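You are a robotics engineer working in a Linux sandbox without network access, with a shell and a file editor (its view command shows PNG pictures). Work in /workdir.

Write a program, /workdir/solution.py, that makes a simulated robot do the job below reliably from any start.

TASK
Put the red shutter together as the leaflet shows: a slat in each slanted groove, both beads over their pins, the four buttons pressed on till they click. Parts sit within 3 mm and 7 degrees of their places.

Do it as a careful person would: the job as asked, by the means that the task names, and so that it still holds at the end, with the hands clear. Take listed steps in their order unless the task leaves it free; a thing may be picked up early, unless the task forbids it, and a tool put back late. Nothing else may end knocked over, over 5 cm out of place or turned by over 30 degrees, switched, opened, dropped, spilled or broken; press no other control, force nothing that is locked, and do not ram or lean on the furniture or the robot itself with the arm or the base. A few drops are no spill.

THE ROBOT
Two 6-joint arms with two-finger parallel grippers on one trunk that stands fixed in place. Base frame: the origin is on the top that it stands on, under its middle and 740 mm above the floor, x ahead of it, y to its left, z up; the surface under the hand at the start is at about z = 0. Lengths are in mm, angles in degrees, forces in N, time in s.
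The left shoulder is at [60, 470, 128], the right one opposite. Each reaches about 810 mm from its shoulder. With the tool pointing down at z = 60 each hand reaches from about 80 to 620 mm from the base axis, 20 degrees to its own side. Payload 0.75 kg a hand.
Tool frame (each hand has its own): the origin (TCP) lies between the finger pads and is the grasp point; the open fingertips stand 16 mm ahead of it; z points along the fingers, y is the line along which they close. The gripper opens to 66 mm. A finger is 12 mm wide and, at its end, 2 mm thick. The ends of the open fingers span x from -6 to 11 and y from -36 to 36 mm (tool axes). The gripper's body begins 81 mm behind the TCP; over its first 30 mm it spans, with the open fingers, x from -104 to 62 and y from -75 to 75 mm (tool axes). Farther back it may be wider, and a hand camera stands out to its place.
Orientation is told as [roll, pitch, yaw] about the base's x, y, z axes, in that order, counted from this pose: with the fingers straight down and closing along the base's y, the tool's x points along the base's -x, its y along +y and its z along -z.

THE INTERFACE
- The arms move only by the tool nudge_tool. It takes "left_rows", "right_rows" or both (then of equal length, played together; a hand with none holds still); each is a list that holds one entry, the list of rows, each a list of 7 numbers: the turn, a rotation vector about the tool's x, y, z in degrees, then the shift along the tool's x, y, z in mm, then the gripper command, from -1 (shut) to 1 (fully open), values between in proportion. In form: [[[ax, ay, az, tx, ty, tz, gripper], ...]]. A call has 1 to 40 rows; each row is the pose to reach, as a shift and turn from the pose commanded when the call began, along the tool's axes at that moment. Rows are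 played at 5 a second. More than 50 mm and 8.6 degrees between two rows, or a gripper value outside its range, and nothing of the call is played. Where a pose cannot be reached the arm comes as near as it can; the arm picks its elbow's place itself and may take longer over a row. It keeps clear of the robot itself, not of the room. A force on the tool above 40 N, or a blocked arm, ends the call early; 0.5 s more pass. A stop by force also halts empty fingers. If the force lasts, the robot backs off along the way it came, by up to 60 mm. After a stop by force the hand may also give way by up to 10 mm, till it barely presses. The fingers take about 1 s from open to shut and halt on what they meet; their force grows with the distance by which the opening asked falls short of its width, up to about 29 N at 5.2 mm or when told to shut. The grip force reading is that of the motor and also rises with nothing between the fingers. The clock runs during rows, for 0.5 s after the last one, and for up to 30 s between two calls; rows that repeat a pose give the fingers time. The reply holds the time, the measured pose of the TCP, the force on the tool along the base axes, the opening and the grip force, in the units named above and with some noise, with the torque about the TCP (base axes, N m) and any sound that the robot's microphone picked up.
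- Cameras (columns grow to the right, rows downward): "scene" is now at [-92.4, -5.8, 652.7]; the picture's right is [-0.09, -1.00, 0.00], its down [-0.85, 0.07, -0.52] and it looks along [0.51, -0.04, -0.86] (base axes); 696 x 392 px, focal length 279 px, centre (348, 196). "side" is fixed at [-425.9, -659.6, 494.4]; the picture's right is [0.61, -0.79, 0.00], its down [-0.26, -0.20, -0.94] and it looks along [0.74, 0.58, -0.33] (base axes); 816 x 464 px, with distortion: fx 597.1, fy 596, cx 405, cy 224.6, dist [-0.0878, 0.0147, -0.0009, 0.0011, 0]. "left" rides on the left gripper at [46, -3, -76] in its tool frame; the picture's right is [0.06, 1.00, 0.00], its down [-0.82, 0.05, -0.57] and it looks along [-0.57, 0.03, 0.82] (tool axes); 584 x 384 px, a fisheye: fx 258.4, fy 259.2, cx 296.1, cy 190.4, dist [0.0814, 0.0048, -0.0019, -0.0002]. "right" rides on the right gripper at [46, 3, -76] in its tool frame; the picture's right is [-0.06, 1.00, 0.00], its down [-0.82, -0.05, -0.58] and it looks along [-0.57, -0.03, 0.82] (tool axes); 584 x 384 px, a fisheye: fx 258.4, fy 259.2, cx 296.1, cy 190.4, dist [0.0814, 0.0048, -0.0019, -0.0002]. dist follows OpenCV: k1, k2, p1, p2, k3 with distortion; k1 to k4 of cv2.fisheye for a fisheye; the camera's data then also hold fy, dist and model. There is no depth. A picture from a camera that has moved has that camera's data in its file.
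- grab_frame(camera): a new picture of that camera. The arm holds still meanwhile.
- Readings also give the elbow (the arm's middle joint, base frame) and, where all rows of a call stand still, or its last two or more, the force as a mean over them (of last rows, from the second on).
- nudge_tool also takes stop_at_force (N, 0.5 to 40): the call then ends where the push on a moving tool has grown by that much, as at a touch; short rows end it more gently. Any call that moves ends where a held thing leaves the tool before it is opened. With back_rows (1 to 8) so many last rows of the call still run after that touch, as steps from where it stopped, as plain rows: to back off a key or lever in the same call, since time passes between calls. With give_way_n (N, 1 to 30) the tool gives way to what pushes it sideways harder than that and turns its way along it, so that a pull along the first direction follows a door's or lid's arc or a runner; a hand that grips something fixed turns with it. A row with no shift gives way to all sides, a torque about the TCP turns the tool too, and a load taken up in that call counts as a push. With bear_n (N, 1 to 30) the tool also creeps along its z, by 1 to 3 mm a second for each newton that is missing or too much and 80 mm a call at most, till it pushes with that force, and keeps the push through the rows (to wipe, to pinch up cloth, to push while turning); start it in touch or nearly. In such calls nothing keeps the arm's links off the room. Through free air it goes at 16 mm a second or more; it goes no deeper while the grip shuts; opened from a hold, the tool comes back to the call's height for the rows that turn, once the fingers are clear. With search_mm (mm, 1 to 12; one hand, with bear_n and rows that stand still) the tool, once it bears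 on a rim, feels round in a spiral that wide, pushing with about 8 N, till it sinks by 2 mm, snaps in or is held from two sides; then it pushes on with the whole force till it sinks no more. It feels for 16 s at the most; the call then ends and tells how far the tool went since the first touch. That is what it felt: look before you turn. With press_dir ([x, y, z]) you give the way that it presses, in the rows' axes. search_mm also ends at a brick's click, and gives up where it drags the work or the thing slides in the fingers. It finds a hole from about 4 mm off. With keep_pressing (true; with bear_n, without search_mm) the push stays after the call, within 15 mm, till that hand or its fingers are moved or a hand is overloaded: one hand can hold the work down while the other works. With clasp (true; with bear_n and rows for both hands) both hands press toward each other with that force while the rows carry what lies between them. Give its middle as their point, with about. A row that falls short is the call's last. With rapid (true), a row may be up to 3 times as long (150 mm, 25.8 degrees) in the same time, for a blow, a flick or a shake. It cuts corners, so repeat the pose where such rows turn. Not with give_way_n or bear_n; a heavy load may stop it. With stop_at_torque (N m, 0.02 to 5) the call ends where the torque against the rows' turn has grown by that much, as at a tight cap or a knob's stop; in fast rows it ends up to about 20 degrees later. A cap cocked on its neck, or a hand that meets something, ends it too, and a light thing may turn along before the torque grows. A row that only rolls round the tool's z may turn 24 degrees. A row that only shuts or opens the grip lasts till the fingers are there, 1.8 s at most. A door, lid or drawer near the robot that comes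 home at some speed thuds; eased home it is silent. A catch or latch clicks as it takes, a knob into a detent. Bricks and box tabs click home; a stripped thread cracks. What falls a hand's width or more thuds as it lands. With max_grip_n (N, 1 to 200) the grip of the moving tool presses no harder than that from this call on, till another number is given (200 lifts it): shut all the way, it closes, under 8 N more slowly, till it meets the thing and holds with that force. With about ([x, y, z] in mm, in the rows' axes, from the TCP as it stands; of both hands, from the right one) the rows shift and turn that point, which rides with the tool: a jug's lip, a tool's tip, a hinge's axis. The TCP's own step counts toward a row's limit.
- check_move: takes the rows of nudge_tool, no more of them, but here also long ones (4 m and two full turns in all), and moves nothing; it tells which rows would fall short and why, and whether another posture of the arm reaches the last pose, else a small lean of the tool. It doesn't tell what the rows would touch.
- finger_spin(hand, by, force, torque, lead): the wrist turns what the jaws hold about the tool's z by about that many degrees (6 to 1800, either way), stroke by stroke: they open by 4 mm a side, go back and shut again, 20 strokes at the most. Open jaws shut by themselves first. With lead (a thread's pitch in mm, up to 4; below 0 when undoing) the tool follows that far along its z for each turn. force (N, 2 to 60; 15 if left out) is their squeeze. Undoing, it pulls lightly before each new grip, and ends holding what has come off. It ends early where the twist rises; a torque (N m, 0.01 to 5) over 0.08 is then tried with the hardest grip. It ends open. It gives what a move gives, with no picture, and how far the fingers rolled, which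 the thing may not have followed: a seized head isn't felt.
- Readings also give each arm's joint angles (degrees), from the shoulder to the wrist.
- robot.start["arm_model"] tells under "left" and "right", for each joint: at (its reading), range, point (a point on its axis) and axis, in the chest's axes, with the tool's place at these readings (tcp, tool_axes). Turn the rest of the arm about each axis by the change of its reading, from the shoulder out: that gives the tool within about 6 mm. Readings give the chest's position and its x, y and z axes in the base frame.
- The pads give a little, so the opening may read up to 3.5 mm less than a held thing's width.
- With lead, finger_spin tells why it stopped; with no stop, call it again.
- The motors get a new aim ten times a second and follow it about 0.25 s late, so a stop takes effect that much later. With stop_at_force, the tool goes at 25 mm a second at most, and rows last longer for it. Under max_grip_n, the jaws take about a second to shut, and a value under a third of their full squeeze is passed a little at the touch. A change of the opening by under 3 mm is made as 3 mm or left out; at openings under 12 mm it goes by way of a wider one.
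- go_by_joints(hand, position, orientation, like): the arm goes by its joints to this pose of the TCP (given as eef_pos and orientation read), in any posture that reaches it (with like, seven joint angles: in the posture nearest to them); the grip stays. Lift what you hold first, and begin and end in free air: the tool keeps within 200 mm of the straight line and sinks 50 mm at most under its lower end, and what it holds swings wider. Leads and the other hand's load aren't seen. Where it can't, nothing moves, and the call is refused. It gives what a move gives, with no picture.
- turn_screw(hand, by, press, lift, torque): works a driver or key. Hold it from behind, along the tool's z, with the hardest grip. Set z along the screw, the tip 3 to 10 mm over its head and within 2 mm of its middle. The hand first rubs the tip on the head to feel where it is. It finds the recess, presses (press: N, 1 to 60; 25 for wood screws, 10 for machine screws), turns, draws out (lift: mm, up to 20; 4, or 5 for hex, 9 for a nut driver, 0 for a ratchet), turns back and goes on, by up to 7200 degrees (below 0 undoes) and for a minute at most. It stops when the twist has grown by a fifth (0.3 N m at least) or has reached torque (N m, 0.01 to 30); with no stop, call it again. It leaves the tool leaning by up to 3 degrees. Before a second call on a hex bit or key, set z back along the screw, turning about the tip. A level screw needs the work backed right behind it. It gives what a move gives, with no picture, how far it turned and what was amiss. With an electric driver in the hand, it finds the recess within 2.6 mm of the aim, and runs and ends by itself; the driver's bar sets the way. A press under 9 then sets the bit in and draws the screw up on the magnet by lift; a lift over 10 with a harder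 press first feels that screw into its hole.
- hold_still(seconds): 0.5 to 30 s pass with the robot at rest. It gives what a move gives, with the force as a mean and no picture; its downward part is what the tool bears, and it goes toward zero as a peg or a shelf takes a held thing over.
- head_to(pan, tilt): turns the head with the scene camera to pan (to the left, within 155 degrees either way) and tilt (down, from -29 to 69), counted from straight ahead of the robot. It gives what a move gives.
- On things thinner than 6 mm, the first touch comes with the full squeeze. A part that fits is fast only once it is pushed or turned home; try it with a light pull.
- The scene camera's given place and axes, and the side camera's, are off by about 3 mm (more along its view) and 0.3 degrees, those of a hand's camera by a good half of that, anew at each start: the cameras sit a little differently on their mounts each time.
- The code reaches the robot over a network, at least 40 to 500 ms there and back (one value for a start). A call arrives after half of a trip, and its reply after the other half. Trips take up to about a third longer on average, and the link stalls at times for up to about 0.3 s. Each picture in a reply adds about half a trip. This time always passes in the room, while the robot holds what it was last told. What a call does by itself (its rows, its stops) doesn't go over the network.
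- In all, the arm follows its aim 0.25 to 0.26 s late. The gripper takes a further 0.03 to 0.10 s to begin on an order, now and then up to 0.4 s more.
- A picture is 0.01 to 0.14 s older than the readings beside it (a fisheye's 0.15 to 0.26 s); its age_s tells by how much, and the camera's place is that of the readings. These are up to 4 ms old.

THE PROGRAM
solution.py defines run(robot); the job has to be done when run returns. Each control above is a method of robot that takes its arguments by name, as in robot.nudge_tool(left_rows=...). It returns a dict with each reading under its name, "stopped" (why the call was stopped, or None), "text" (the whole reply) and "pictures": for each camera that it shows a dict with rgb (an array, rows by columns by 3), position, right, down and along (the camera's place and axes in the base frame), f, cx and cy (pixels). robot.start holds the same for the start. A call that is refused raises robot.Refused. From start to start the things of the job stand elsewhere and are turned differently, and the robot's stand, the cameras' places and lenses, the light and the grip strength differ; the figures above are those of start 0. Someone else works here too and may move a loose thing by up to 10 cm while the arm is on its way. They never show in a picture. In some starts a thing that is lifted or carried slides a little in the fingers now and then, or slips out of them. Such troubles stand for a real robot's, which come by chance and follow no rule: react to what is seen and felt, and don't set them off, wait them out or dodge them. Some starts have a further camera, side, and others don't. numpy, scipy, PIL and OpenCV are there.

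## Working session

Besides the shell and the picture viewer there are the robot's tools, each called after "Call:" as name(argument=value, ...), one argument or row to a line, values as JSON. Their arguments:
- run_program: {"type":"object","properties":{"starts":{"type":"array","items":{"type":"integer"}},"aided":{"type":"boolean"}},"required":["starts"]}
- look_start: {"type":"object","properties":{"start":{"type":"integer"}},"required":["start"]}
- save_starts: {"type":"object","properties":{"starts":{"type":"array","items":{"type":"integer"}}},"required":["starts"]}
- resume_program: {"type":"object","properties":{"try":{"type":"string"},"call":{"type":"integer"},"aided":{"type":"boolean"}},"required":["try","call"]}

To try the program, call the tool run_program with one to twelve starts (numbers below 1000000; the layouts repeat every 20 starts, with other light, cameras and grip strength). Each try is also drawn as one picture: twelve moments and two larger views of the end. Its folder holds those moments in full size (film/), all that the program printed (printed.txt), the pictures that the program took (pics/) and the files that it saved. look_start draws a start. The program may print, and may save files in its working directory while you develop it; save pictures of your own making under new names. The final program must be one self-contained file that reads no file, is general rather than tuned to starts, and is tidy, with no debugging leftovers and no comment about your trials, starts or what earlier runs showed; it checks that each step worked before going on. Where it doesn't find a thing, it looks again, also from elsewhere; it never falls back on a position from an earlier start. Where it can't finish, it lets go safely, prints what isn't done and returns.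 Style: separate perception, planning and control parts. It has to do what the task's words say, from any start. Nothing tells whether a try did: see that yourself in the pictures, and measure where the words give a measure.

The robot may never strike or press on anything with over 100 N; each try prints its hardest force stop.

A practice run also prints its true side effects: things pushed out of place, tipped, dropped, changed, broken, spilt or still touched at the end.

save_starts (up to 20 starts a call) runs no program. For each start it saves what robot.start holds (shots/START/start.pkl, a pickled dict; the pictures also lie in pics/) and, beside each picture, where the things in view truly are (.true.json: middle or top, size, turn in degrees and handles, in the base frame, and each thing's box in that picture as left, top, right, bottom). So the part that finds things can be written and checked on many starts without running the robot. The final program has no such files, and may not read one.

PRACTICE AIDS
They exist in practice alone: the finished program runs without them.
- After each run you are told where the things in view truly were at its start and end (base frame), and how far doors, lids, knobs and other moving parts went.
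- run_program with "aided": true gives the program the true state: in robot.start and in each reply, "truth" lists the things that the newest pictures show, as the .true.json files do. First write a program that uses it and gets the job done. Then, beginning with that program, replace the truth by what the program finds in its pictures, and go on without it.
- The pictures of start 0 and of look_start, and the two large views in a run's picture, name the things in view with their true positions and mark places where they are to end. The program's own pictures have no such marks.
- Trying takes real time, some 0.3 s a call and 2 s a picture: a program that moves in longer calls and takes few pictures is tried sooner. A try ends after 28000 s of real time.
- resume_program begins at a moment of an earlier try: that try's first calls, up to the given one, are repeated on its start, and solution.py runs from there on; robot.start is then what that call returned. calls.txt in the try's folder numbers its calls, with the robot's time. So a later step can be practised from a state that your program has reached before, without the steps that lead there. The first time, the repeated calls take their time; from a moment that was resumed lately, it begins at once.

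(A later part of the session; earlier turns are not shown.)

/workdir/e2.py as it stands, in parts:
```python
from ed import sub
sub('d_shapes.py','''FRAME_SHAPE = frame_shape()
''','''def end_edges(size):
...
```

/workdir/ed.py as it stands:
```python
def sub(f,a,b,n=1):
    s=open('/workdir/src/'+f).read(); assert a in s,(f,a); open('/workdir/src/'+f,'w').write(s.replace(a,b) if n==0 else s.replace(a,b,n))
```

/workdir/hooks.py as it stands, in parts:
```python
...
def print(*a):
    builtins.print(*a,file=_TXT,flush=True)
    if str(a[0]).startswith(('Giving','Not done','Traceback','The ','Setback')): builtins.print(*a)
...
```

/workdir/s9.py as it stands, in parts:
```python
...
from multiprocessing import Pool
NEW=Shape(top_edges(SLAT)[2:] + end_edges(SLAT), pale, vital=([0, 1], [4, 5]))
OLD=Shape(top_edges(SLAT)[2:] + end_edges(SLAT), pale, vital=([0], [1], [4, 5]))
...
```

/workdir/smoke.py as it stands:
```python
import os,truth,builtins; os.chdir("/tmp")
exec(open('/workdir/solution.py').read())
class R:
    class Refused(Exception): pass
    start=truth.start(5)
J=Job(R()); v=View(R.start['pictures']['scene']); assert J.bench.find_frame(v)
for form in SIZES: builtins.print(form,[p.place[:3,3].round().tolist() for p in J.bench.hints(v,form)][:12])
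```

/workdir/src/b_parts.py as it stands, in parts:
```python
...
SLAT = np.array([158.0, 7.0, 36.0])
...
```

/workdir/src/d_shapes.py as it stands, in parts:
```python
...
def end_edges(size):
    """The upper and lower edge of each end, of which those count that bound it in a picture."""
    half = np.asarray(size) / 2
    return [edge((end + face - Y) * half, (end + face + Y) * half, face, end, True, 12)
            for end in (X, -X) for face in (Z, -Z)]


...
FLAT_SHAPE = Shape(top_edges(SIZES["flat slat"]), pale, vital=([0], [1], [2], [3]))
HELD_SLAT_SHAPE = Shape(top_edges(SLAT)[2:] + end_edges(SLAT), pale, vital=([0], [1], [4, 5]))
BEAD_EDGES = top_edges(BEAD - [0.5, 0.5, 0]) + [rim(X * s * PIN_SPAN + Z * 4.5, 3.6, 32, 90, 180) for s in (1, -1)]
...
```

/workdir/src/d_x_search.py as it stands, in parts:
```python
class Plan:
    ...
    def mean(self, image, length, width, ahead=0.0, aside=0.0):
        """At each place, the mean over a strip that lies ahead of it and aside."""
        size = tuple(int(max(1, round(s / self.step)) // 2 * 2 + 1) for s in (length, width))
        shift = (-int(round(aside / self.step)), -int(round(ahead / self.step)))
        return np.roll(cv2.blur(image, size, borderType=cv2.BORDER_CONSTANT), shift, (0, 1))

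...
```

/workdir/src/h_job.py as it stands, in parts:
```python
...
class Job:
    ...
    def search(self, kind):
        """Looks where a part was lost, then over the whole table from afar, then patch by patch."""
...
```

```bash
cd /workdir; grep -n -B2 -A3 "p74 " runs/045_start79/log.txt | cut -c1-170; sed -n 18,36p hooks.py; python3 - <<'E'
from ed import sub
sub('d_shapes.py',"end_edges(SLAT), pale, vital=([0], [1], [4, 5]))","end_edges(SLAT), pale, vital=([0, 1], [4, 5]))")
E
grep -h -A1 "bead missed" runs/0{30,45,48,51}_start*/log.txt | head -0; for f in runs/0{30,45,48,51}_start*/log.txt; do awk -v f=$f '/TAKE/{b=($4=="bead")} b&&/above/{a=$0} b&&/ stage/&&!s[a]++{print f, $0}' $f; done | cut -c6-100 | awk '{print}' > /tmp/beads.txt; wc -l /tmp/beads.txt; awk '$0 ~ / (1[7-9]|2[0-9])\.[0-9 ] /' /tmp/beads.txt | head -40
```

```text
90-   above [-0.4  0.5 45.8  0.   0.  -0.3] left
91-   p73 stage [ 0.2  0.1 31.1  0.   0.1 -0. ] F [7.8, -10.3, -1.7] d [-0.1 -0.  -0.1  0.  -0.1  0. ] 77/0.94 
92:   p74 stage [-0.2  0.4 14.6  0.1 -1.3 -0.3] F [8.0, -11.3, -2.0] d [-0.2  0.2  2.2  0.  -1.3  0.2] 61/0.86/0.00 61/0.86/0.00 65/0.89 
93-   last [-0.2  0.4 14.6  0.1 -1.3 -0.3] F [8.0, -11.3, -2.0]
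94-   p75 seated -0.6 244/0.93 59/0.97 
95-c294 p75 TAKE bead [190. -22.  16.] -> [86.  0. 56.] left 0 t=740
    note('call',self.n,name,k,{a:b for a,b in r.items() if a not in('pictures','text')}); return r
Link.call=call
_pic=Link.picture
def picture(self,camera):
    v=_pic(self,camera); self.p=getattr(self,'p',-1)+1; v.n=self.p; note('pic',v.n,self.n); v.camera=camera; return v
Link.picture=picture
_fit=fit_shape
def fit_shape(view,shape,seen,spread,reaches=(8,5,3,2),pivot=None,blockers=()):
    f=_fit(view,shape,seen,spread,reaches,pivot,blockers)
    name=[k for k,v in globals().items() if v is shape and k.endswith('SHAPE')]
    rec=('fit',getattr(view,'n',-1),getattr(view,'camera','scene'),name[0] if name else '?',seen,spread,reaches,pivot,[(b.place,2*b.half) for b in blockers],f.seen,f.count,f.share,view.place.copy(),getattr(view,'joints',None),f.covariance)
    f.rec=rec
    return f
_fit_in=fit_in
LAST={}
def fit_in(view,shape,place,*a,**k):
    f=_fit_in(view,shape,place,*a,**k); LOG.append(f.rec+(place,)); LAST.setdefault('fits',[]).append('%d/%.2f'%(f.count,f.share)+('/%.2f'%f.fair)*bool(f.fair!=f.share)); return f
def fits(): return ' '.join(LAST.pop('fits',[])[:6])
_learn=Friction.learn
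104 /tmp/beads.txt
030_start43/log.txt    p79 stage [ 0.6 -0.2 18.6 -0.4  0.2 -0.1] F [0.8, 0.6, 14.1] d [ 0.  -0.
045_start86/log.txt    p81 stage [ 0.3 -0.4 18.6 -0.1  0.2 -0. ] F [-0.7, -0.6, 12.8] d [ 0.1  
048_start103/log.txt    p81 stage [ 0.9 -0.1 18.5 -0.1  0.3  0. ] F [1.3, 1.0, 13.6] d [ 0.1 -0
048_start103/log.txt    p83 stage [ 0.2 -0.2 18.7 -0.3  0.2 -0. ] F [1.3, 0.6, 15.3] d [ 0.1 -0
048_start104/log.txt    p78 stage [ 0.8  0.2 18.1 -0.1  0.3  0. ] F [2.1, 1.3, 13.9] d [ 0.2  0
051_start112/log.txt    p80 stage [ 1.2 -1.6 20.  -0.4  0.  -0.4] F [1.0, 3.0, 15.0] d [-0.  -0
051_start112/log.txt    p82 stage [ 0.9 -1.  19.3  0.1  0.3 -0.2] F [1.2, 0.4, 14.9] d [-0.  -0
051_start112/log.txt    p84 stage [ 1.  -0.1 18.9 -0.1  0.3  0. ] F [-1.7, 0.0, 10.9] d [-0.  -
051_start112/log.txt    p90 stage [ 0.7 -0.5 19.5 -0.2 -0.1 -0.4] F [1.7, 0.6, 15.1] d [-0.  -0
051_start112/log.txt    p92 stage [-0.1 -0.5 19.5 -0.2  0.2 -0. ] F [-6.3, -5.3, 11.7] d [-0.1 
```

```bash
cd /workdir; cat > s10.py <<'E'
import re,glob,numpy as np
np.set_printoptions(precision=1,suppress=True,linewidth=200)
rows=[]
for f in sorted(sum([glob.glob('runs/%s_start*/log.txt'%r) for r in ('030','045','048','051')],[])):
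    kind=None; cur=None; misses=0
    for line in open(f):
        m=re.search(r'TAKE (flat slat|\w+) .*-> \[(.*?)\] (\w+) (-?\d+)',line)
        if m: kind=m.group(1); seat=m.group(2).split(); lean=m.group(4)
        if kind!='bead': continue
        m=re.search(r'above \[(.*?)\] (\w+)',line)
        if m: cur=dict(f=f[5:-8],above=np.array(m.group(1).split(),float),arm=m.group(2),st=[],seat=seat[0],lean=lean,misses=misses); rows.append(cur)
        m=re.search(r'stage \[(.*?)\] F (\[.*?\]) d \[(.*?)\]',line)
        if m: cur['st'].append((np.array(m.group(1).split(),float),eval(m.group(2)),np.array(m.group(3).split(),float)))
        if 'MISS' in line: cur['miss']=True; misses+=1
        if 'last [' in line: misses=0
for r in rows:
    if r.get('miss') or r['misses']: print(r['f'],r['arm'],r['seat'],r['lean'],'MISS' if r.get('miss') else 'ok  ',r['misses'],r['above'][:2],[s[0][:3] for s in r['st']])
for arm in('left','right'):
  for seat in ('86.','-86.'):
    S=[r for r in rows if not r.get('miss') and not r['misses'] and r['arm']==arm and r['seat']==seat]
    if S: 
        a=np.array([r['above'][:2] for r in S]); b=np.array([r['st'][0][0][:2] for r in S]); c=np.array([r['st'][1][0][:2] for r in S])
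        print(arm,seat,len(S),'above',a.mean(0),a.std(0),'st1',b.mean(0),b.std(0),b.min(0),b.max(0),'st2',c.mean(0),c.std(0))
E
python3 s10.py
```

```text
030_start43 right 86. 0 MISS 0 [0.1 0.1] [array([ 0.6, -0.2, 18.6])]
030_start43 right 86. 0 ok   1 [ 0.3 -0.4] [array([ 0.5, -0.1, 13.4]), array([ 1.4, -0.3,  1.8])]
030_start43 left -86. 0 MISS 0 [-0.2 -0.6] [array([ 0.8, -0.8, 15.1])]
030_start43 left -86. 0 ok   1 [0.3 0. ] [array([-0.5,  0. , 13.1]), array([-0.6, -0.1,  1.5])]
030_start45 left -86. 0 MISS 0 [ 0.4 -0.3] [array([-0.2, -1.3, 16.6])]
030_start45 left -86. 0 ok   1 [ 0.  -0.5] [array([-0.5, -0.4, 14.2]), array([-0.3, -0.1,  3.2])]
045_start86 right 86. 0 MISS 0 [-0.4 -0.2] [array([ 0.3, -0.4, 18.6])]
045_start86 right 86. 0 ok   1 [-0.3 -0.2] [array([ 0.3,  0.2, 11.9]), array([ 1.4, -0.2,  0.6])]
048_start103 right 86. 0 MISS 0 [0.6 0.3] [array([ 0.9, -0.1, 18.5])]
048_start103 right 86. 0 MISS 1 [ 0.4 -0.4] [array([ 0.2, -0.2, 18.7])]
048_start103 right 86. 0 ok   2 [ 0.3 -0.2] [array([ 0.7,  0.4, 12.9]), array([1.1, 0.6, 2.4])]
048_start104 right 86. 0 MISS 0 [-0.1  0.2] [array([ 0.8,  0.2, 18.1])]
048_start104 right 86. 0 ok   1 [0.2 0.3] [array([-0.5,  0.5, 12.4]), array([-0.3, -0.3,  1.1])]
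051_start112 right 86. 0 MISS 0 [ 0.5 -0.3] [array([ 1.2, -1.6, 20. ])]
051_start112 right 86. 0 MISS 1 [-0.2 -0.3] [array([ 0.9, -1. , 19.3])]
051_start112 right 86. 0 MISS 2 [-0.2  0.4] [array([ 1. , -0.1, 18.9])]
051_start112 right 86. 0 MISS 3 [-0.4  0.3] [array([ 0.7, -0.5, 19.5])]
051_start112 right 86. 0 MISS 4 [-0.2 -0.4] [array([-0.1, -0.5, 19.5])]
051_start112 right 86. 0 ok   5 [1.3 1.1] [array([-0.1,  0.2, 13. ]), array([1.5, 0.7, 4.5])]
left 86. 16 above [0. 0.] [0.5 0.5] st1 [ 0.2 -0.5] [0.5 0.4] [-0.5 -1.5] [ 1. -0.] st2 [ 0.5 -0.2] [0.8 0.4]
left -86. 28 above [-0.1 -0.1] [0.4 0.4] st1 [-0.4  0.1] [0.3 0.3] [-1.  -0.5] [0.1 0.9] st2 [-0.8  0.3] [2.5 0.4]
right 86. 25 above [-0.2  0.1] [0.4 0.4] st1 [-0.   0.3] [0.5 0.4] [-1.  -0.2] [0.9 1.1] st2 [0.2 0.3] [0.8 0.4]
right -86. 16 above [0.  0.2] [0.6 0.4] st1 [-0.3  0. ] [0.3 0.3] [-0.7 -0.7] [0.3 0.6] st2 [ 0.1 -0.1] [0.8 0.2]
```

```bash
cd /workdir; rm -rf bak/src_outward; SB=14 ./mk.sh; python3 smoke.py | tail -1 | cut -c1-80; awk 'length>120' src/*.py; cat mk.sh
```

```text
button [[120.0, 272.0, 8.0], [122.0, -372.0, 8.0], [-36.0, -98.0, 8.0], [96.0, 1
#!/bin/sh
# dev build: mk.sh [extra files...]
cd /workdir; cat src/*.py hooks.py "$@" > solution.py; echo "SETBACKS=${SB:-6}" >> solution.py; python3 -c "import ast;ast.parse(open('solution.py').read())"
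```

Call:
run_program(
  starts=[124,125,126,127,128,129,130,131,132,133,134,135],
)

```text
start 124: the program ran to its end; ended at 1085 s after 458 calls; force stops 0; side effects: none; picture: runs/055_start124/film.png
truly, at the start (base frame, mm): shutter slat middle [457.0, 327.0, 24.0], turned 0.0 degrees; shutter slat middle [451.0, 294.0, 24.0], turned 0.0 degrees; shutter slat middle [444.0, 261.0, 24.0], turned 0.0 degrees; shutter slat middle [438.0, 227.0, 24.0], turned 0.0 degrees; shutter slat middle [432.0, 194.0, 24.0], turned 0.0 degrees; shutter slat middle [446.0, -349.0, 24.0], turned -90.0 degrees; shutter slat middle [446.0, -383.0, 24.0], turned -90.0 degrees; shutter slat middle [446.0, -417.0, 24.0], turned -90.0 degrees; shutter slat middle [446.0, -451.0, 24.0], turned -90.0 degrees; cover bead middle [199.0, -80.0, 17.0], turned -90.0 degrees; cover bead middle [248.0, -80.0, 17.0], turned -90.0 degrees; wooden button middle [115.0, 49.0, 8.0], turned -111.0 degrees; wooden button middle [159.0, -32.0, 8.0], turned -88.0 degrees; wooden button middle [249.0, -345.0, 8.0], turned 58.0 degrees; wooden button middle [317.0, -382.0, 8.0], turned 171.0 degrees; red shutter frame middle [390.0, -80.0, 40.0], turned -90.0 degrees
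truly, at the end (base frame, mm): shutter slat middle [389.0, -55.0, 32.0], turned -90.0 degrees; shutter slat middle [389.0, 44.0, 32.0], turned -90.0 degrees; shutter slat middle [389.0, 11.0, 32.0], turned -90.0 degrees; shutter slat middle [390.0, 77.0, 32.0], turned -90.0 degrees; shutter slat middle [390.0, -22.0, 32.0], turned -90.0 degrees; shutter slat middle [389.0, -88.0, 32.0], turned 90.0 degrees; shutter slat middle [390.0, -121.0, 32.0], turned 90.0 degrees; shutter slat middle [389.0, -154.0, 32.0], turned 90.0 degrees; shutter slat middle [390.0, -187.0, 32.0], turned 90.0 degrees; cover bead middle [475.0, -79.0, 56.0], turned -90.0 degrees; cover bead middle [303.0, -79.0, 56.0], turned -90.0 degrees; wooden button middle [304.0, 51.0, 68.0], turned -128.0 degrees; wooden button middle [476.0, 51.0, 68.0], turned -136.0 degrees; wooden button middle [304.0, -209.0, 68.0], turned 60.0 degrees; wooden button middle [476.0, -209.0, 68.0], turned -163.0 degrees; slat comb middle [446.0, -400.0, 9.0], turned -90.0 degrees

start 125: the program ran to its end; ended at 1162 s after 481 calls; force stops 0; side effects: none; picture: runs/055_start125/film.png
truly, at the start (base frame, mm): shutter slat middle [270.0, 324.0, 24.0], turned -90.0 degrees; shutter slat middle [261.0, 292.0, 24.0], turned -90.0 degrees; shutter slat middle [253.0, 259.0, 24.0], turned -90.0 degrees; shutter slat middle [244.0, 226.0, 24.0], turned -90.0 degrees; shutter slat middle [236.0, 193.0, 24.0], turned -90.0 degrees; shutter slat middle [270.0, -382.0, 24.0], turned -90.0 degrees; shutter slat middle [279.0, -415.0, 24.0], turned -90.0 degrees; shutter slat middle [288.0, -448.0, 24.0], turned -90.0 degrees; shutter slat middle [297.0, -481.0, 24.0], turned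 -90.0 degrees; cover bead middle [91.0, -102.0, 17.0], turned -89.0 degrees; cover bead middle [140.0, -101.0, 17.0], turned -89.0 degrees; wooden button middle [-38.0, -97.0, 8.0], turned -52.0 degrees; wooden button middle [117.0, 274.0, 8.0], turned -34.0 degrees; wooden button middle [248.0, -316.0, 8.0], turned 166.0 degrees; wooden button middle [117.0, -369.0, 8.0], turned -14.0 degrees; red shutter frame middle [290.0, -80.0, 40.0], turned -90.0 degrees
truly, at the end (base frame, mm): shutter slat middle [290.0, 76.0, 32.0], turned -90.0 degrees; shutter slat middle [290.0, -56.0, 32.0], turned -90.0 degrees; shutter slat middle [290.0, 10.0, 32.0], turned -90.0 degrees; shutter slat middle [290.0, -23.0, 32.0], turned -90.0 degrees; shutter slat middle [290.0, 43.0, 32.0], turned -90.0 degrees; shutter slat middle [289.0, -188.0, 32.0], turned 90.0 degrees; shutter slat middle [290.0, -155.0, 32.0], turned 90.0 degrees; shutter slat middle [290.0, -89.0, 32.0], turned 90.0 degrees; shutter slat middle [289.0, -122.0, 32.0], turned 90.0 degrees; cover bead middle [376.0, -80.0, 56.0], turned -90.0 degrees; cover bead middle [204.0, -79.0, 56.0], turned -90.0 degrees; wooden button middle [375.0, -210.0, 68.0], turned 88.0 degrees; wooden button middle [376.0, 50.0, 68.0], turned -14.0 degrees; wooden button middle [204.0, 51.0, 68.0], turned 145.0 degrees; wooden button middle [203.0, -209.0, 68.0], turned -34.0 degrees; slat comb middle [284.0, -432.0, 9.0], turned -75.0 degrees
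Setback: a button is not where it was.

start 126: the program ran to its end; ended at 1492 s after 613 calls; force stops 0; side effects: none; picture: runs/055_start126/film.png
truly, at the start (base frame, mm): shutter slat middle [342.0, 355.0, 24.0], turned 0.0 degrees; shutter slat middle [335.0, 321.0, 24.0], turned 0.0 degrees; shutter slat middle [329.0, 288.0, 24.0], turned 0.0 degrees; shutter slat middle [322.0, 255.0, 24.0], turned 0.0 degrees; shutter slat middle [315.0, 221.0, 24.0], turned 0.0 degrees; shutter slat middle [371.0, -325.0, 24.0], turned -90.0 degrees; shutter slat middle [376.0, -359.0, 24.0], turned -90.0 degrees; shutter slat middle [381.0, -393.0, 24.0], turned -90.0 degrees; shutter slat middle [386.0, -426.0, 24.0], turned -90.0 degrees; cover bead middle [189.0, -63.0, 17.0], turned -89.0 degrees; cover bead middle [238.0, -62.0, 17.0], turned -89.0 degrees; wooden button middle [145.0, 76.0, 8.0], turned 165.0 degrees; wooden button middle [144.0, 372.0, 8.0], turned -165.0 degrees; wooden button middle [270.0, -386.0, 8.0], turned -1.0 degrees; wooden button middle [149.0, -350.0, 8.0], turned 36.0 degrees; red shutter frame middle [390.0, -80.0, 40.0], turned -90.0 degrees
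truly, at the end (base frame, mm): shutter slat middle [390.0, -56.0, 32.0], turned -90.0 degrees; shutter slat middle [391.0, -24.0, 32.0], turned -90.0 degrees; shutter slat middle [390.0, 76.0, 32.0], turned -90.0 degrees; shutter slat middle [390.0, 9.0, 32.0], turned -90.0 degrees; shutter slat middle [391.0, 42.0, 32.0], turned -90.0 degrees; shutter slat middle [390.0, -122.0, 32.0], turned 90.0 degrees; shutter slat middle [390.0, -89.0, 32.0], turned 90.0 degrees; shutter slat middle [390.0, -156.0, 32.0], turned 90.0 degrees; shutter slat middle [391.0, -188.0, 32.0], turned 90.0 degrees; cover bead middle [476.0, -80.0, 56.0], turned -90.0 degrees; cover bead middle [304.0, -81.0, 56.0], turned -90.0 degrees; wooden button middle [304.0, 50.0, 68.0], turned -175.0 degrees; wooden button middle [476.0, 50.0, 68.0], turned 76.0 degrees; wooden button middle [476.0, -210.0, 68.0], turned 18.0 degrees; wooden button middle [304.0, -210.0, 68.0], turned 3.0 degrees; slat comb middle [379.0, -377.0, 9.0], turned -82.0 degrees
Setback: a slat is not in the fingers.
Setback: a slat is not in the fingers.
Setback: a slat is not in the fingers.
Setback: a slat missed its seat.
Setback: a slat is not in the fingers.
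Setback: a slat missed its seat.
Setback: a slat missed its seat.
Setback: a bead missed its seat.
Setback: a bead missed its seat.
Setback: a bead missed its seat.
Setback: a bead missed its seat.
Setback: a bead missed its seat.
Setback: a button is not where it was.

start 127: the program ran to its end; ended at 1129 s after 441 calls; force stops 0; side effects: none; picture: runs/055_start127/film.png
truly, at the start (base frame, mm): shutter slat middle [382.0, 409.0, 24.0], turned -90.0 degrees; shutter slat middle [376.0, 376.0, 24.0], turned -90.0 degrees; shutter slat middle [369.0, 342.0, 24.0], turned -90.0 degrees; shutter slat middle [363.0, 309.0, 24.0], turned -90.0 degrees; shutter slat middle [356.0, 276.0, 24.0], turned -90.0 degrees; shutter slat middle [410.0, -338.0, 24.0], turned 0.0 degrees; shutter slat middle [395.0, -369.0, 24.0], turned 0.0 degrees; shutter slat middle [380.0, -399.0, 24.0], turned 0.0 degrees; shutter slat middle [365.0, -430.0, 24.0], turned 0.0 degrees; cover bead middle [151.0, 5.0, 17.0], turned -93.0 degrees; cover bead middle [200.0, 2.0, 17.0], turned -93.0 degrees; wooden button middle [71.0, 45.0, 8.0], turned 9.0 degrees; wooden button middle [190.0, 406.0, 8.0], turned 55.0 degrees; wooden button middle [212.0, -283.0, 8.0], turned -90.0 degrees; wooden button middle [61.0, -284.0, 8.0], turned -151.0 degrees; slat comb middle [387.0, -384.0, 9.0], turned -116.0 degrees
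truly, at the end (base frame, mm): shutter slat middle [340.0, 126.0, 32.0], turned 90.0 degrees; shutter slat middle [340.0, 60.0, 32.0], turned -90.0 degrees; shutter slat middle [340.0, 27.0, 32.0], turned -90.0 degrees; shutter slat middle [339.0, -6.0, 32.0], turned -90.0 degrees; shutter slat middle [340.0, 93.0, 32.0], turned -90.0 degrees; shutter slat middle [340.0, -72.0, 32.0], turned 90.0 degrees; shutter slat middle [341.0, -39.0, 32.0], turned 90.0 degrees; shutter slat middle [340.0, -106.0, 32.0], turned 90.0 degrees; shutter slat middle [340.0, -138.0, 32.0], turned 90.0 degrees; cover bead middle [256.0, -39.0, 74.0], turned -86.0 degrees; cover bead middle [253.0, -29.0, 56.0], turned -90.0 degrees; wooden button middle [71.0, 45.0, 8.0], turned 9.0 degrees; wooden button middle [190.0, 406.0, 8.0], turned 55.0 degrees; wooden button middle [212.0, -283.0, 8.0], turned -90.0 degrees; wooden button middle [61.0, -284.0, 8.0], turned -151.0 degrees; slat comb middle [387.0, -384.0, 9.0], turned -116.0 degrees
Setback: a bead is not in the fingers.
Setback: a bead is not where it was.
Setback: a bead is not where it was.
Setback: a bead missed its seat.
Giving up: a bead is not to be found.
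Not done: 1 of 2 beads are not in place.
Not done: 4 of 4 buttons are not in place.

start 128: the program ran to its end; ended at 923 s after 436 calls; force stops 0; side effects: none; picture: runs/055_start128/film.png
truly, at the start (base frame, mm): shutter slat middle [364.0, 457.0, 24.0], turned 0.0 degrees; shutter slat middle [352.0, 425.0, 24.0], turned 0.0 degrees; shutter slat middle [339.0, 393.0, 24.0], turned 0.0 degrees; shutter slat middle [327.0, 362.0, 24.0], turned 0.0 degrees; shutter slat middle [315.0, 330.0, 24.0], turned 0.0 degrees; shutter slat middle [429.0, -268.0, 24.0], turned -90.0 degrees; shutter slat middle [439.0, -300.0, 24.0], turned -90.0 degrees; shutter slat middle [450.0, -332.0, 24.0], turned -90.0 degrees; shutter slat middle [461.0, -364.0, 24.0], turned -90.0 degrees; cover bead middle [202.0, -100.0, 17.0], turned -88.0 degrees; cover bead middle [251.0, -98.0, 17.0], turned -88.0 degrees; wooden button middle [130.0, 303.0, 8.0], turned 20.0 degrees; wooden button middle [267.0, 252.0, 8.0], turned 12.0 degrees; wooden button middle [257.0, 179.0, 8.0], turned -23.0 degrees; wooden button middle [153.0, -316.0, 8.0], turned -65.0 degrees; red shutter frame middle [390.0, 20.0, 40.0], turned -90.0 degrees
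truly, at the end (base frame, mm): shutter slat middle [391.0, 176.0, 32.0], turned 90.0 degrees; shutter slat middle [390.0, 143.0, 32.0], turned 90.0 degrees; shutter slat middle [391.0, 77.0, 32.0], turned -90.0 degrees; shutter slat middle [390.0, 44.0, 32.0], turned -90.0 degrees; shutter slat middle [391.0, 110.0, 32.0], turned -90.0 degrees; shutter slat middle [390.0, -22.0, 32.0], turned 90.0 degrees; shutter slat middle [391.0, -88.0, 32.0], turned 90.0 degrees; shutter slat middle [390.0, -55.0, 32.0], turned 90.0 degrees; shutter slat middle [391.0, 11.0, 32.0], turned 90.0 degrees; cover bead middle [305.0, 20.0, 56.0], turned -90.0 degrees; cover bead middle [476.0, 21.0, 56.0], turned -90.0 degrees; wooden button middle [477.0, 150.0, 68.0], turned 40.0 degrees; wooden button middle [305.0, 151.0, 68.0], turned -7.0 degrees; wooden button middle [304.0, -109.0, 68.0], turned -84.0 degrees; wooden button middle [476.0, -110.0, 68.0], turned -75.0 degrees; slat comb middle [340.0, 393.0, 9.0], turned -112.0 degrees

start 129: the program ran to its end; ended at 994 s after 439 calls; force stops 0; side effects: none; picture: runs/055_start129/film.png
truly, at the start (base frame, mm): shutter slat middle [372.0, 379.0, 24.0], turned 0.0 degrees; shutter slat middle [375.0, 345.0, 24.0], turned 0.0 degrees; shutter slat middle [379.0, 311.0, 24.0], turned 0.0 degrees; shutter slat middle [382.0, 278.0, 24.0], turned 0.0 degrees; shutter slat middle [385.0, 244.0, 24.0], turned 0.0 degrees; shutter slat middle [425.0, -316.0, 24.0], turned 0.0 degrees; shutter slat middle [441.0, -346.0, 24.0], turned 0.0 degrees; shutter slat middle [457.0, -375.0, 24.0], turned 0.0 degrees; shutter slat middle [474.0, -405.0, 24.0], turned 0.0 degrees; cover bead middle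 [156.0, -66.0, 17.0], turned -91.0 degrees; cover bead middle [205.0, -67.0, 17.0], turned -91.0 degrees; wooden button middle [83.0, 126.0, 8.0], turned 13.0 degrees; wooden button middle [221.0, 281.0, 8.0], turned 124.0 degrees; wooden button middle [73.0, -91.0, 8.0], turned -157.0 degrees; wooden button middle [248.0, -359.0, 8.0], turned 60.0 degrees; red shutter frame middle [340.0, -30.0, 40.0], turned -90.0 degrees
truly, at the end (base frame, mm): shutter slat middle [340.0, -5.0, 32.0], turned -90.0 degrees; shutter slat middle [339.0, 28.0, 32.0], turned -90.0 degrees; shutter slat middle [339.0, 61.0, 32.0], turned -90.0 degrees; shutter slat middle [339.0, 93.0, 32.0], turned -90.0 degrees; shutter slat middle [339.0, 127.0, 32.0], turned 90.0 degrees; shutter slat middle [340.0, -137.0, 32.0], turned 90.0 degrees; shutter slat middle [340.0, -104.0, 32.0], turned 90.0 degrees; shutter slat middle [339.0, -72.0, 32.0], turned 90.0 degrees; shutter slat middle [339.0, -39.0, 32.0], turned 90.0 degrees; cover bead middle [425.0, -29.0, 56.0], turned -90.0 degrees; cover bead middle [253.0, -30.0, 56.0], turned -90.0 degrees; wooden button middle [253.0, 101.0, 68.0], turned 32.0 degrees; wooden button middle [425.0, 101.0, 68.0], turned 118.0 degrees; wooden button middle [426.0, -159.0, 68.0], turned 161.0 degrees; wooden button middle [254.0, -159.0, 68.0], turned 81.0 degrees; slat comb middle [377.0, 307.0, 9.0], turned -84.0 degrees

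start 130: the program ran to its end; ended at 977 s after 440 calls; force stops 0; side effects: none; picture: runs/055_start130/film.png
truly, at the start (base frame, mm): shutter slat middle [391.0, 371.0, 24.0], turned -90.0 degrees; shutter slat middle [395.0, 337.0, 24.0], turned -90.0 degrees; shutter slat middle [400.0, 303.0, 24.0], turned -90.0 degrees; shutter slat middle [404.0, 269.0, 24.0], turned -90.0 degrees; shutter slat middle [408.0, 236.0, 24.0], turned -90.0 degrees; shutter slat middle [419.0, -322.0, 24.0], turned -90.0 degrees; shutter slat middle [416.0, -356.0, 24.0], turned -90.0 degrees; shutter slat middle [413.0, -390.0, 24.0], turned -90.0 degrees; shutter slat middle [410.0, -424.0, 24.0], turned -90.0 degrees; cover bead middle [139.0, -5.0, 17.0], turned -94.0 degrees; cover bead middle [188.0, -8.0, 17.0], turned -94.0 degrees; wooden button middle [199.0, 289.0, 8.0], turned 19.0 degrees; wooden button middle [138.0, 288.0, 8.0], turned 146.0 degrees; wooden button middle [77.0, -140.0, 8.0], turned -92.0 degrees; wooden button middle [75.0, -266.0, 8.0], turned -74.0 degrees; red shutter frame middle [340.0, -30.0, 40.0], turned -90.0 degrees
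truly, at the end (base frame, mm): shutter slat middle [340.0, 60.0, 32.0], turned -90.0 degrees; shutter slat middle [340.0, -6.0, 32.0], turned -90.0 degrees; shutter slat middle [340.0, 27.0, 32.0], turned -90.0 degrees; shutter slat middle [340.0, 93.0, 32.0], turned -90.0 degrees; shutter slat middle [340.0, 126.0, 32.0], turned 90.0 degrees; shutter slat middle [340.0, -39.0, 32.0], turned 90.0 degrees; shutter slat middle [340.0, -72.0, 32.0], turned 90.0 degrees; shutter slat middle [340.0, -105.0, 32.0], turned 90.0 degrees; shutter slat middle [340.0, -138.0, 32.0], turned 90.0 degrees; cover bead middle [426.0, -29.0, 56.0], turned -90.0 degrees; cover bead middle [254.0, -30.0, 56.0], turned -90.0 degrees; wooden button middle [254.0, 101.0, 68.0], turned -19.0 degrees; wooden button middle [426.0, 100.0, 68.0], turned 164.0 degrees; wooden button middle [426.0, -160.0, 68.0], turned -131.0 degrees; wooden button middle [254.0, -159.0, 68.0], turned -95.0 degrees; slat comb middle [415.0, -373.0, 9.0], turned -95.0 degrees
Setback: a button is not where it was.

start 131: the program ran to its end; ended at 1099 s after 492 calls; force stops 0; side effects: none; picture: runs/055_start131/film.png
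truly, at the start (base frame, mm): shutter slat middle [413.0, 331.0, 24.0], turned -90.0 degrees; shutter slat middle [424.0, 299.0, 24.0], turned -90.0 degrees; shutter slat middle [435.0, 267.0, 24.0], turned -90.0 degrees; shutter slat middle [447.0, 235.0, 24.0], turned -90.0 degrees; shutter slat middle [458.0, 203.0, 24.0], turned -90.0 degrees; shutter slat middle [406.0, -330.0, 24.0], turned -90.0 degrees; shutter slat middle [401.0, -363.0, 24.0], turned -90.0 degrees; shutter slat middle [396.0, -397.0, 24.0], turned -90.0 degrees; shutter slat middle [390.0, -430.0, 24.0], turned -90.0 degrees; cover bead middle [203.0, -96.0, 17.0], turned -91.0 degrees; cover bead middle [252.0, -96.0, 17.0], turned -91.0 degrees; wooden button middle [190.0, 166.0, 8.0], turned -131.0 degrees; wooden button middle [209.0, 228.0, 8.0], turned 176.0 degrees; wooden button middle [266.0, -520.0, 8.0], turned -67.0 degrees; wooden button middle [267.0, -415.0, 8.0], turned -179.0 degrees; red shutter frame middle [390.0, -80.0, 40.0], turned -90.0 degrees
truly, at the end (base frame, mm): shutter slat middle [389.0, 10.0, 32.0], turned -90.0 degrees; shutter slat middle [389.0, -23.0, 32.0], turned -90.0 degrees; shutter slat middle [389.0, 43.0, 32.0], turned -90.0 degrees; shutter slat middle [389.0, 76.0, 32.0], turned -90.0 degrees; shutter slat middle [390.0, -56.0, 32.0], turned -90.0 degrees; shutter slat middle [389.0, -89.0, 32.0], turned 90.0 degrees; shutter slat middle [390.0, -122.0, 32.0], turned 90.0 degrees; shutter slat middle [390.0, -155.0, 32.0], turned 90.0 degrees; shutter slat middle [390.0, -188.0, 32.0], turned 90.0 degrees; cover bead middle [303.0, -80.0, 56.0], turned -90.0 degrees; cover bead middle [475.0, -80.0, 56.0], turned -90.0 degrees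; wooden button middle [475.0, 50.0, 68.0], turned -136.0 degrees; wooden button middle [303.0, 50.0, 68.0], turned 180.0 degrees; wooden button middle [304.0, -210.0, 68.0], turned -2.0 degrees; wooden button middle [476.0, -210.0, 68.0], turned -163.0 degrees; slat comb middle [398.0, -378.0, 9.0], turned -99.0 degrees
Setback: a slat is not in the fingers.
Setback: a slat missed its seat.

start 132: the program ran to its end; ended at 2815 s after 638 calls; force stops 1, the hardest at 48 N; side effects: none; picture: runs/055_start132/film.png
truly, at the start (base frame, mm): shutter slat middle [283.0, 305.0, 24.0], turned -106.0 degrees; shutter slat middle [288.0, 272.0, 24.0], turned -90.0 degrees; shutter slat middle [292.0, 238.0, 24.0], turned -106.0 degrees; shutter slat middle [297.0, 204.0, 24.0], turned -90.0 degrees; shutter slat middle [301.0, 170.0, 24.0], turned -90.0 degrees; shutter slat middle [353.0, -362.0, 24.0], turned -63.0 degrees; shutter slat middle [374.0, -388.0, 24.0], turned -63.0 degrees; shutter slat middle [395.0, -415.0, 24.0], turned -63.0 degrees; shutter slat middle [416.0, -442.0, 24.0], turned -63.0 degrees; cover bead middle [205.0, -125.0, 17.0], turned -92.0 degrees; cover bead middle [254.0, -127.0, 17.0], turned -92.0 degrees; wooden button middle [461.0, 287.0, 8.0], turned -34.0 degrees; wooden button middle [263.0, 403.0, 8.0], turned 146.0 degrees; wooden button middle [192.0, -338.0, 8.0], turned -102.0 degrees; wooden button middle [119.0, -261.0, 8.0], turned -2.0 degrees; red shutter frame middle [390.0, -80.0, 40.0], turned -90.0 degrees
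truly, at the end (base frame, mm): shutter slat middle [390.0, -55.0, 32.0], turned -90.0 degrees; shutter slat middle [390.0, 11.0, 32.0], turned -90.0 degrees; shutter slat middle [386.0, 75.0, 31.0], turned -93.0 degrees; shutter slat middle [390.0, -22.0, 32.0], turned -90.0 degrees; shutter slat middle [391.0, 43.0, 32.0], turned -90.0 degrees; shutter slat middle [390.0, -154.0, 32.0], turned 90.0 degrees; shutter slat middle [391.0, -187.0, 32.0], turned 90.0 degrees; shutter slat middle [390.0, -121.0, 32.0], turned 90.0 degrees; shutter slat middle [390.0, -88.0, 32.0], turned 90.0 degrees; cover bead middle [205.0, -125.0, 17.0], turned -92.0 degrees; cover bead middle [254.0, -127.0, 17.0], turned -92.0 degrees; wooden button middle [461.0, 287.0, 8.0], turned -34.0 degrees; wooden button middle [263.0, 403.0, 8.0], turned 146.0 degrees; wooden button middle [192.0, -338.0, 8.0], turned -102.0 degrees; wooden button middle [119.0, -261.0, 8.0], turned -2.0 degrees; slat comb middle [386.0, -403.0, 9.0], turned -52.0 degrees
Setback: an arm was stopped on its way.
Setback: a slat is not in its seat.
Setback: a slat had lodged askew.
Setback: a slat had lodged askew.
Setback: a slat missed its seat.
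Setback: a slat had lodged askew.
Setback: a slat had lodged askew.
Setback: a slat had lodged askew.
Setback: a slat had to be pushed home.
Giving up: a slat is not to be found.
Not done: 1 of 9 slats are not in place.
Not done: 2 of 2 beads are not in place.
Not done: 4 of 4 buttons are not in place.

start 133: the program ran to its end; ended at 1133 s after 463 calls; force stops 0; side effects: none; picture: runs/055_start133/film.png
truly, at the start (base frame, mm): shutter slat middle [316.0, 356.0, 24.0], turned -90.0 degrees; shutter slat middle [314.0, 322.0, 24.0], turned -90.0 degrees; shutter slat middle [312.0, 288.0, 24.0], turned -90.0 degrees; shutter slat middle [310.0, 254.0, 24.0], turned -90.0 degrees; shutter slat middle [308.0, 220.0, 24.0], turned -90.0 degrees; shutter slat middle [466.0, -321.0, 24.0], turned -90.0 degrees; shutter slat middle [463.0, -355.0, 24.0], turned -90.0 degrees; shutter slat middle [461.0, -388.0, 24.0], turned -90.0 degrees; shutter slat middle [458.0, -422.0, 24.0], turned -90.0 degrees; cover bead middle [187.0, -88.0, 17.0], turned -97.0 degrees; cover bead middle [236.0, -94.0, 17.0], turned -97.0 degrees; wooden button middle [186.0, 282.0, 8.0], turned 161.0 degrees; wooden button middle [291.0, 452.0, 8.0], turned -151.0 degrees; wooden button middle [253.0, -312.0, 8.0], turned -169.0 degrees; wooden button middle [115.0, -365.0, 8.0], turned 146.0 degrees; slat comb middle [312.0, 288.0, 9.0], turned -94.0 degrees
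truly, at the end (base frame, mm): shutter slat middle [390.0, -6.0, 32.0], turned -90.0 degrees; shutter slat middle [390.0, 126.0, 32.0], turned -90.0 degrees; shutter slat middle [390.0, 27.0, 32.0], turned -90.0 degrees; shutter slat middle [389.0, 93.0, 32.0], turned -90.0 degrees; shutter slat middle [389.0, 60.0, 32.0], turned -90.0 degrees; shutter slat middle [389.0, -72.0, 32.0], turned 90.0 degrees; shutter slat middle [390.0, -39.0, 32.0], turned 90.0 degrees; shutter slat middle [390.0, -105.0, 32.0], turned 90.0 degrees; shutter slat middle [390.0, -138.0, 32.0], turned 90.0 degrees; cover bead middle [303.0, -31.0, 56.0], turned -90.0 degrees; cover bead middle [475.0, -30.0, 56.0], turned -90.0 degrees; wooden button middle [476.0, 100.0, 68.0], turned -178.0 degrees; wooden button middle [304.0, 100.0, 68.0], turned 147.0 degrees; wooden button middle [476.0, -160.0, 68.0], turned -162.0 degrees; wooden button middle [304.0, -160.0, 68.0], turned 127.0 degrees; slat comb middle [312.0, 290.0, 9.0], turned -94.0 degrees
Setback: a button is not where it was.

start 134: the program ran to its end; ended at 1043 s after 452 calls; force stops 0; side effects: none; picture: runs/055_start134/film.png
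truly, at the start (base frame, mm): shutter slat middle [270.0, 445.0, 24.0], turned -90.0 degrees; shutter slat middle [267.0, 411.0, 24.0], turned -90.0 degrees; shutter slat middle [264.0, 377.0, 24.0], turned -90.0 degrees; shutter slat middle [261.0, 343.0, 24.0], turned -90.0 degrees; shutter slat middle [258.0, 309.0, 24.0], turned -90.0 degrees; shutter slat middle [381.0, -246.0, 24.0], turned -90.0 degrees; shutter slat middle [378.0, -280.0, 24.0], turned -90.0 degrees; shutter slat middle [374.0, -314.0, 24.0], turned -90.0 degrees; shutter slat middle [370.0, -348.0, 24.0], turned -90.0 degrees; cover bead middle [190.0, 82.0, 17.0], turned -94.0 degrees; cover bead middle [239.0, 78.0, 17.0], turned -94.0 degrees; wooden button middle [431.0, 422.0, 8.0], turned 52.0 degrees; wooden button middle [102.0, 230.0, 8.0], turned -30.0 degrees; wooden button middle [258.0, -399.0, 8.0], turned 2.0 degrees; wooden button middle [250.0, -177.0, 8.0], turned 177.0 degrees; slat comb middle [376.0, -297.0, 9.0], turned -96.0 degrees
truly, at the end (base frame, mm): shutter slat middle [390.0, 11.0, 32.0], turned -90.0 degrees; shutter slat middle [390.0, 44.0, 32.0], turned -90.0 degrees; shutter slat middle [390.0, 77.0, 32.0], turned -90.0 degrees; shutter slat middle [390.0, 143.0, 32.0], turned 90.0 degrees; shutter slat middle [390.0, 176.0, 32.0], turned 90.0 degrees; shutter slat middle [390.0, 110.0, 32.0], turned 90.0 degrees; shutter slat middle [390.0, -22.0, 32.0], turned 90.0 degrees; shutter slat middle [390.0, -55.0, 32.0], turned 90.0 degrees; shutter slat middle [390.0, -88.0, 32.0], turned 90.0 degrees; cover bead middle [475.0, 21.0, 56.0], turned -90.0 degrees; cover bead middle [304.0, 20.0, 56.0], turned -90.0 degrees; wooden button middle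 [304.0, 151.0, 68.0], turned -12.0 degrees; wooden button middle [476.0, 151.0, 68.0], turned 15.0 degrees; wooden button middle [304.0, -109.0, 68.0], turned 41.0 degrees; wooden button middle [476.0, -109.0, 68.0], turned 177.0 degrees; slat comb middle [264.0, 378.0, 9.0], turned -95.0 degrees
Setback: a button is not where it was.
Setback: a button is not where it was.

start 135: the program ran to its end; ended at 1035 s after 457 calls; force stops 0; side effects: none; picture: runs/055_start135/film.png
truly, at the start (base frame, mm): shutter slat middle [302.0, 303.0, 24.0], turned -90.0 degrees; shutter slat middle [299.0, 270.0, 24.0], turned -90.0 degrees; shutter slat middle [296.0, 236.0, 24.0], turned -90.0 degrees; shutter slat middle [293.0, 202.0, 24.0], turned -90.0 degrees; shutter slat middle [290.0, 168.0, 24.0], turned -90.0 degrees; shutter slat middle [428.0, -365.0, 24.0], turned 0.0 degrees; shutter slat middle [430.0, -399.0, 24.0], turned 0.0 degrees; shutter slat middle [433.0, -433.0, 24.0], turned 0.0 degrees; shutter slat middle [436.0, -467.0, 24.0], turned 0.0 degrees; cover bead middle [157.0, -99.0, 17.0], turned -95.0 degrees; cover bead middle [206.0, -103.0, 17.0], turned -95.0 degrees; wooden button middle [330.0, 392.0, 8.0], turned -113.0 degrees; wooden button middle [243.0, 411.0, 8.0], turned 36.0 degrees; wooden button middle [253.0, -540.0, 8.0], turned 108.0 degrees; wooden button middle [271.0, -334.0, 8.0], turned 141.0 degrees; red shutter frame middle [390.0, -80.0, 40.0], turned -90.0 degrees
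truly, at the end (base frame, mm): shutter slat middle [390.0, -56.0, 32.0], turned -90.0 degrees; shutter slat middle [390.0, -23.0, 32.0], turned -90.0 degrees; shutter slat middle [389.0, 10.0, 32.0], turned -90.0 degrees; shutter slat middle [389.0, 43.0, 32.0], turned -90.0 degrees; shutter slat middle [390.0, 76.0, 32.0], turned -90.0 degrees; shutter slat middle [390.0, -89.0, 32.0], turned 90.0 degrees; shutter slat middle [389.0, -122.0, 32.0], turned 90.0 degrees; shutter slat middle [390.0, -155.0, 32.0], turned 90.0 degrees; shutter slat middle [389.0, -188.0, 32.0], turned 90.0 degrees; cover bead middle [475.0, -80.0, 56.0], turned -90.0 degrees; cover bead middle [304.0, -80.0, 56.0], turned -90.0 degrees; wooden button middle [476.0, 50.0, 68.0], turned -172.0 degrees; wooden button middle [304.0, 50.0, 68.0], turned -1.0 degrees; wooden button middle [304.0, -210.0, 68.0], turned 161.0 degrees; wooden button middle [476.0, -210.0, 68.0], turned 151.0 degrees; slat comb middle [432.0, -417.0, 9.0], turned -85.0 degrees
```

```bash
cd /workdir; grep -n "" runs/055_start127/log.txt | awk '/TAKE bead/{f=1} f' | cut -c1-190 | head -70
```

```text
97:c295 p77 TAKE bead [153.   6.  16.] -> [86.  0. 56.] right 0 t=632
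98:  [303] nudge_tool stopped in row 9 (right hand): the held thing left the tool; the commanded pose is now the measured one 
99:Setback: a bead is not in the fingers.
100:c306 p79 look bead [308.  -4.   0.] lacking 1
101:c308 p80 TAKE bead [202.   2.  17.] -> [-86.   0.  56.] right 0 t=670
102:Setback: a bead is not where it was.
103:c313 p82 look bead [202.   2.   0.] lacking 2
104:c318 p84 look bead [  60. -450.    0.] lacking 2
105:c320 p85 look bead [  60. -270.    0.] lacking 2
106:c322 p86 look bead [ 60. -90.   0.] lacking 2
107:c325 p87 look bead [60. 90.  0.] lacking 2
108:c327 p88 look bead [ 60. 270.   0.] lacking 2
109:c329 p89 look bead [ 60. 450.   0.] lacking 2
110:c333 p90 look bead [ 260. -450.    0.] lacking 2
111:c335 p91 look bead [ 260. -270.    0.] lacking 2
112:c337 p92 look bead [260. -90.   0.] lacking 1
113:c337 p92 TAKE bead [203.   2.  16.] -> [-86.   0.  56.] right 12 t=786
114:Setback: a bead is not where it was.
115:c342 p94 look bead [203.   2.   0.] lacking 2
116:c347 p96 look bead [  60. -450.    0.] lacking 2
117:c349 p97 look bead [  60. -270.    0.] lacking 2
118:c351 p98 look bead [ 60. -90.   0.] lacking 2
119:c354 p99 look bead [60. 90.  0.] lacking 2
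120:c356 p100 look bead [ 60. 270.   0.] lacking 2
121:c358 p101 look bead [ 60. 450.   0.] lacking 2
122:c362 p102 look bead [ 260. -450.    0.] lacking 2
123:c364 p103 look bead [ 260. -270.    0.] lacking 2
124:c366 p104 look bead [260. -90.   0.] lacking 1
125:c366 p104 TAKE bead [202.   2.  16.] -> [-86.   0.  56.] left 0 t=908
126:   p106 held d [-0.7  1.6 -0.7  0.   0.3 -1. ] 171/0.74 169/0.72 161/0.67 158/0.64 154/0.64 153/0.60 
127:   above [-0.3 -1.2 22.8 -0.4  0.2 -0.2] left
128:   p107 stage [ 0.8 -1.7 16.1 -0.1 -1.4 -0.8] F [0.8, 0.6, 2.8] d [-0.4 -0.8 -2.1 -0.1 -1.3  0.5] 139/0.71 139/0.65 136/0.61 146/0.66 135/0.61 131/0.54 
129:   MISS
130:Setback: a bead missed its seat.
131:   p108 held d [ 0.3 -0.1 -0.1  0.2 -0.1  0.1] 162/0.75 158/0.72 150/0.67 155/0.67 149/0.65 147/0.60 
132:   above [ 0.4  0.4 25.1 -0.1  0.  -0. ] left
133:   p109 stage [ 0.2 -0.3 13.7 -0.3 -0.1 -0. ] F [0.6, -0.4, 2.5] d [ 0.1 -0.1 -0.1  0.3  0.1  0. ] 159/0.72 159/0.71 152/0.69 153/0.66 146/0.65 146/0.60 
134:   p110 stage [-0.4 -0.3  2.  -0.3  0.   0.1] F [1.0, 0.8, 3.7] d [0. 0. 0. 0. 0. 0.] 143/0.61 NOFIT
135:   last [-0.4 -0.3  2.  -0.3  0.   0.1] F [1.0, 0.8, 3.7]
136:   p111 seated 11.6 217/0.93 152/0.77 [ 1.3 -0.1  6.3  1.8 -1.7 -0. ]
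137:c400 p113 look bead [  60. -450.    0.] lacking 1
138:c402 p114 look bead [  60. -270.    0.] lacking 1
139:c404 p115 look bead [ 60. -90.   0.] lacking 1
140:c407 p116 look bead [60. 90.  0.] lacking 1
141:c409 p117 look bead [ 60. 270.   0.] lacking 1
142:c411 p118 look bead [ 60. 450.   0.] lacking 1
143:c415 p119 look bead [ 260. -450.    0.] lacking 1
144:c417 p120 look bead [ 260. -270.    0.] lacking 1
145:c419 p121 look bead [260. -90.   0.] lacking 1
146:c422 p122 look bead [260.  90.   0.] lacking 1
147:c424 p123 look bead [260. 270.   0.] lacking 1
148:c426 p124 look bead [260. 450.   0.] lacking 1
149:c429 p125 look bead [ 460. -450.    0.] lacking 1
150:c431 p126 look bead [ 460. -270.    0.] lacking 1
151:c433 p127 look bead [460. -90.   0.] lacking 1
152:c436 p128 look bead [460.  90.   0.] lacking 1
153:c438 p129 look bead [460. 270.   0.] lacking 1
154:c440 p130 look bead [460. 450.   0.] lacking 1
155:Giving up: a bead is not to be found.
156:Not done: 1 of 2 beads are not in place.
157:Not done: 4 of 4 buttons are not in place.
158:END real 1302 cpu 235
```

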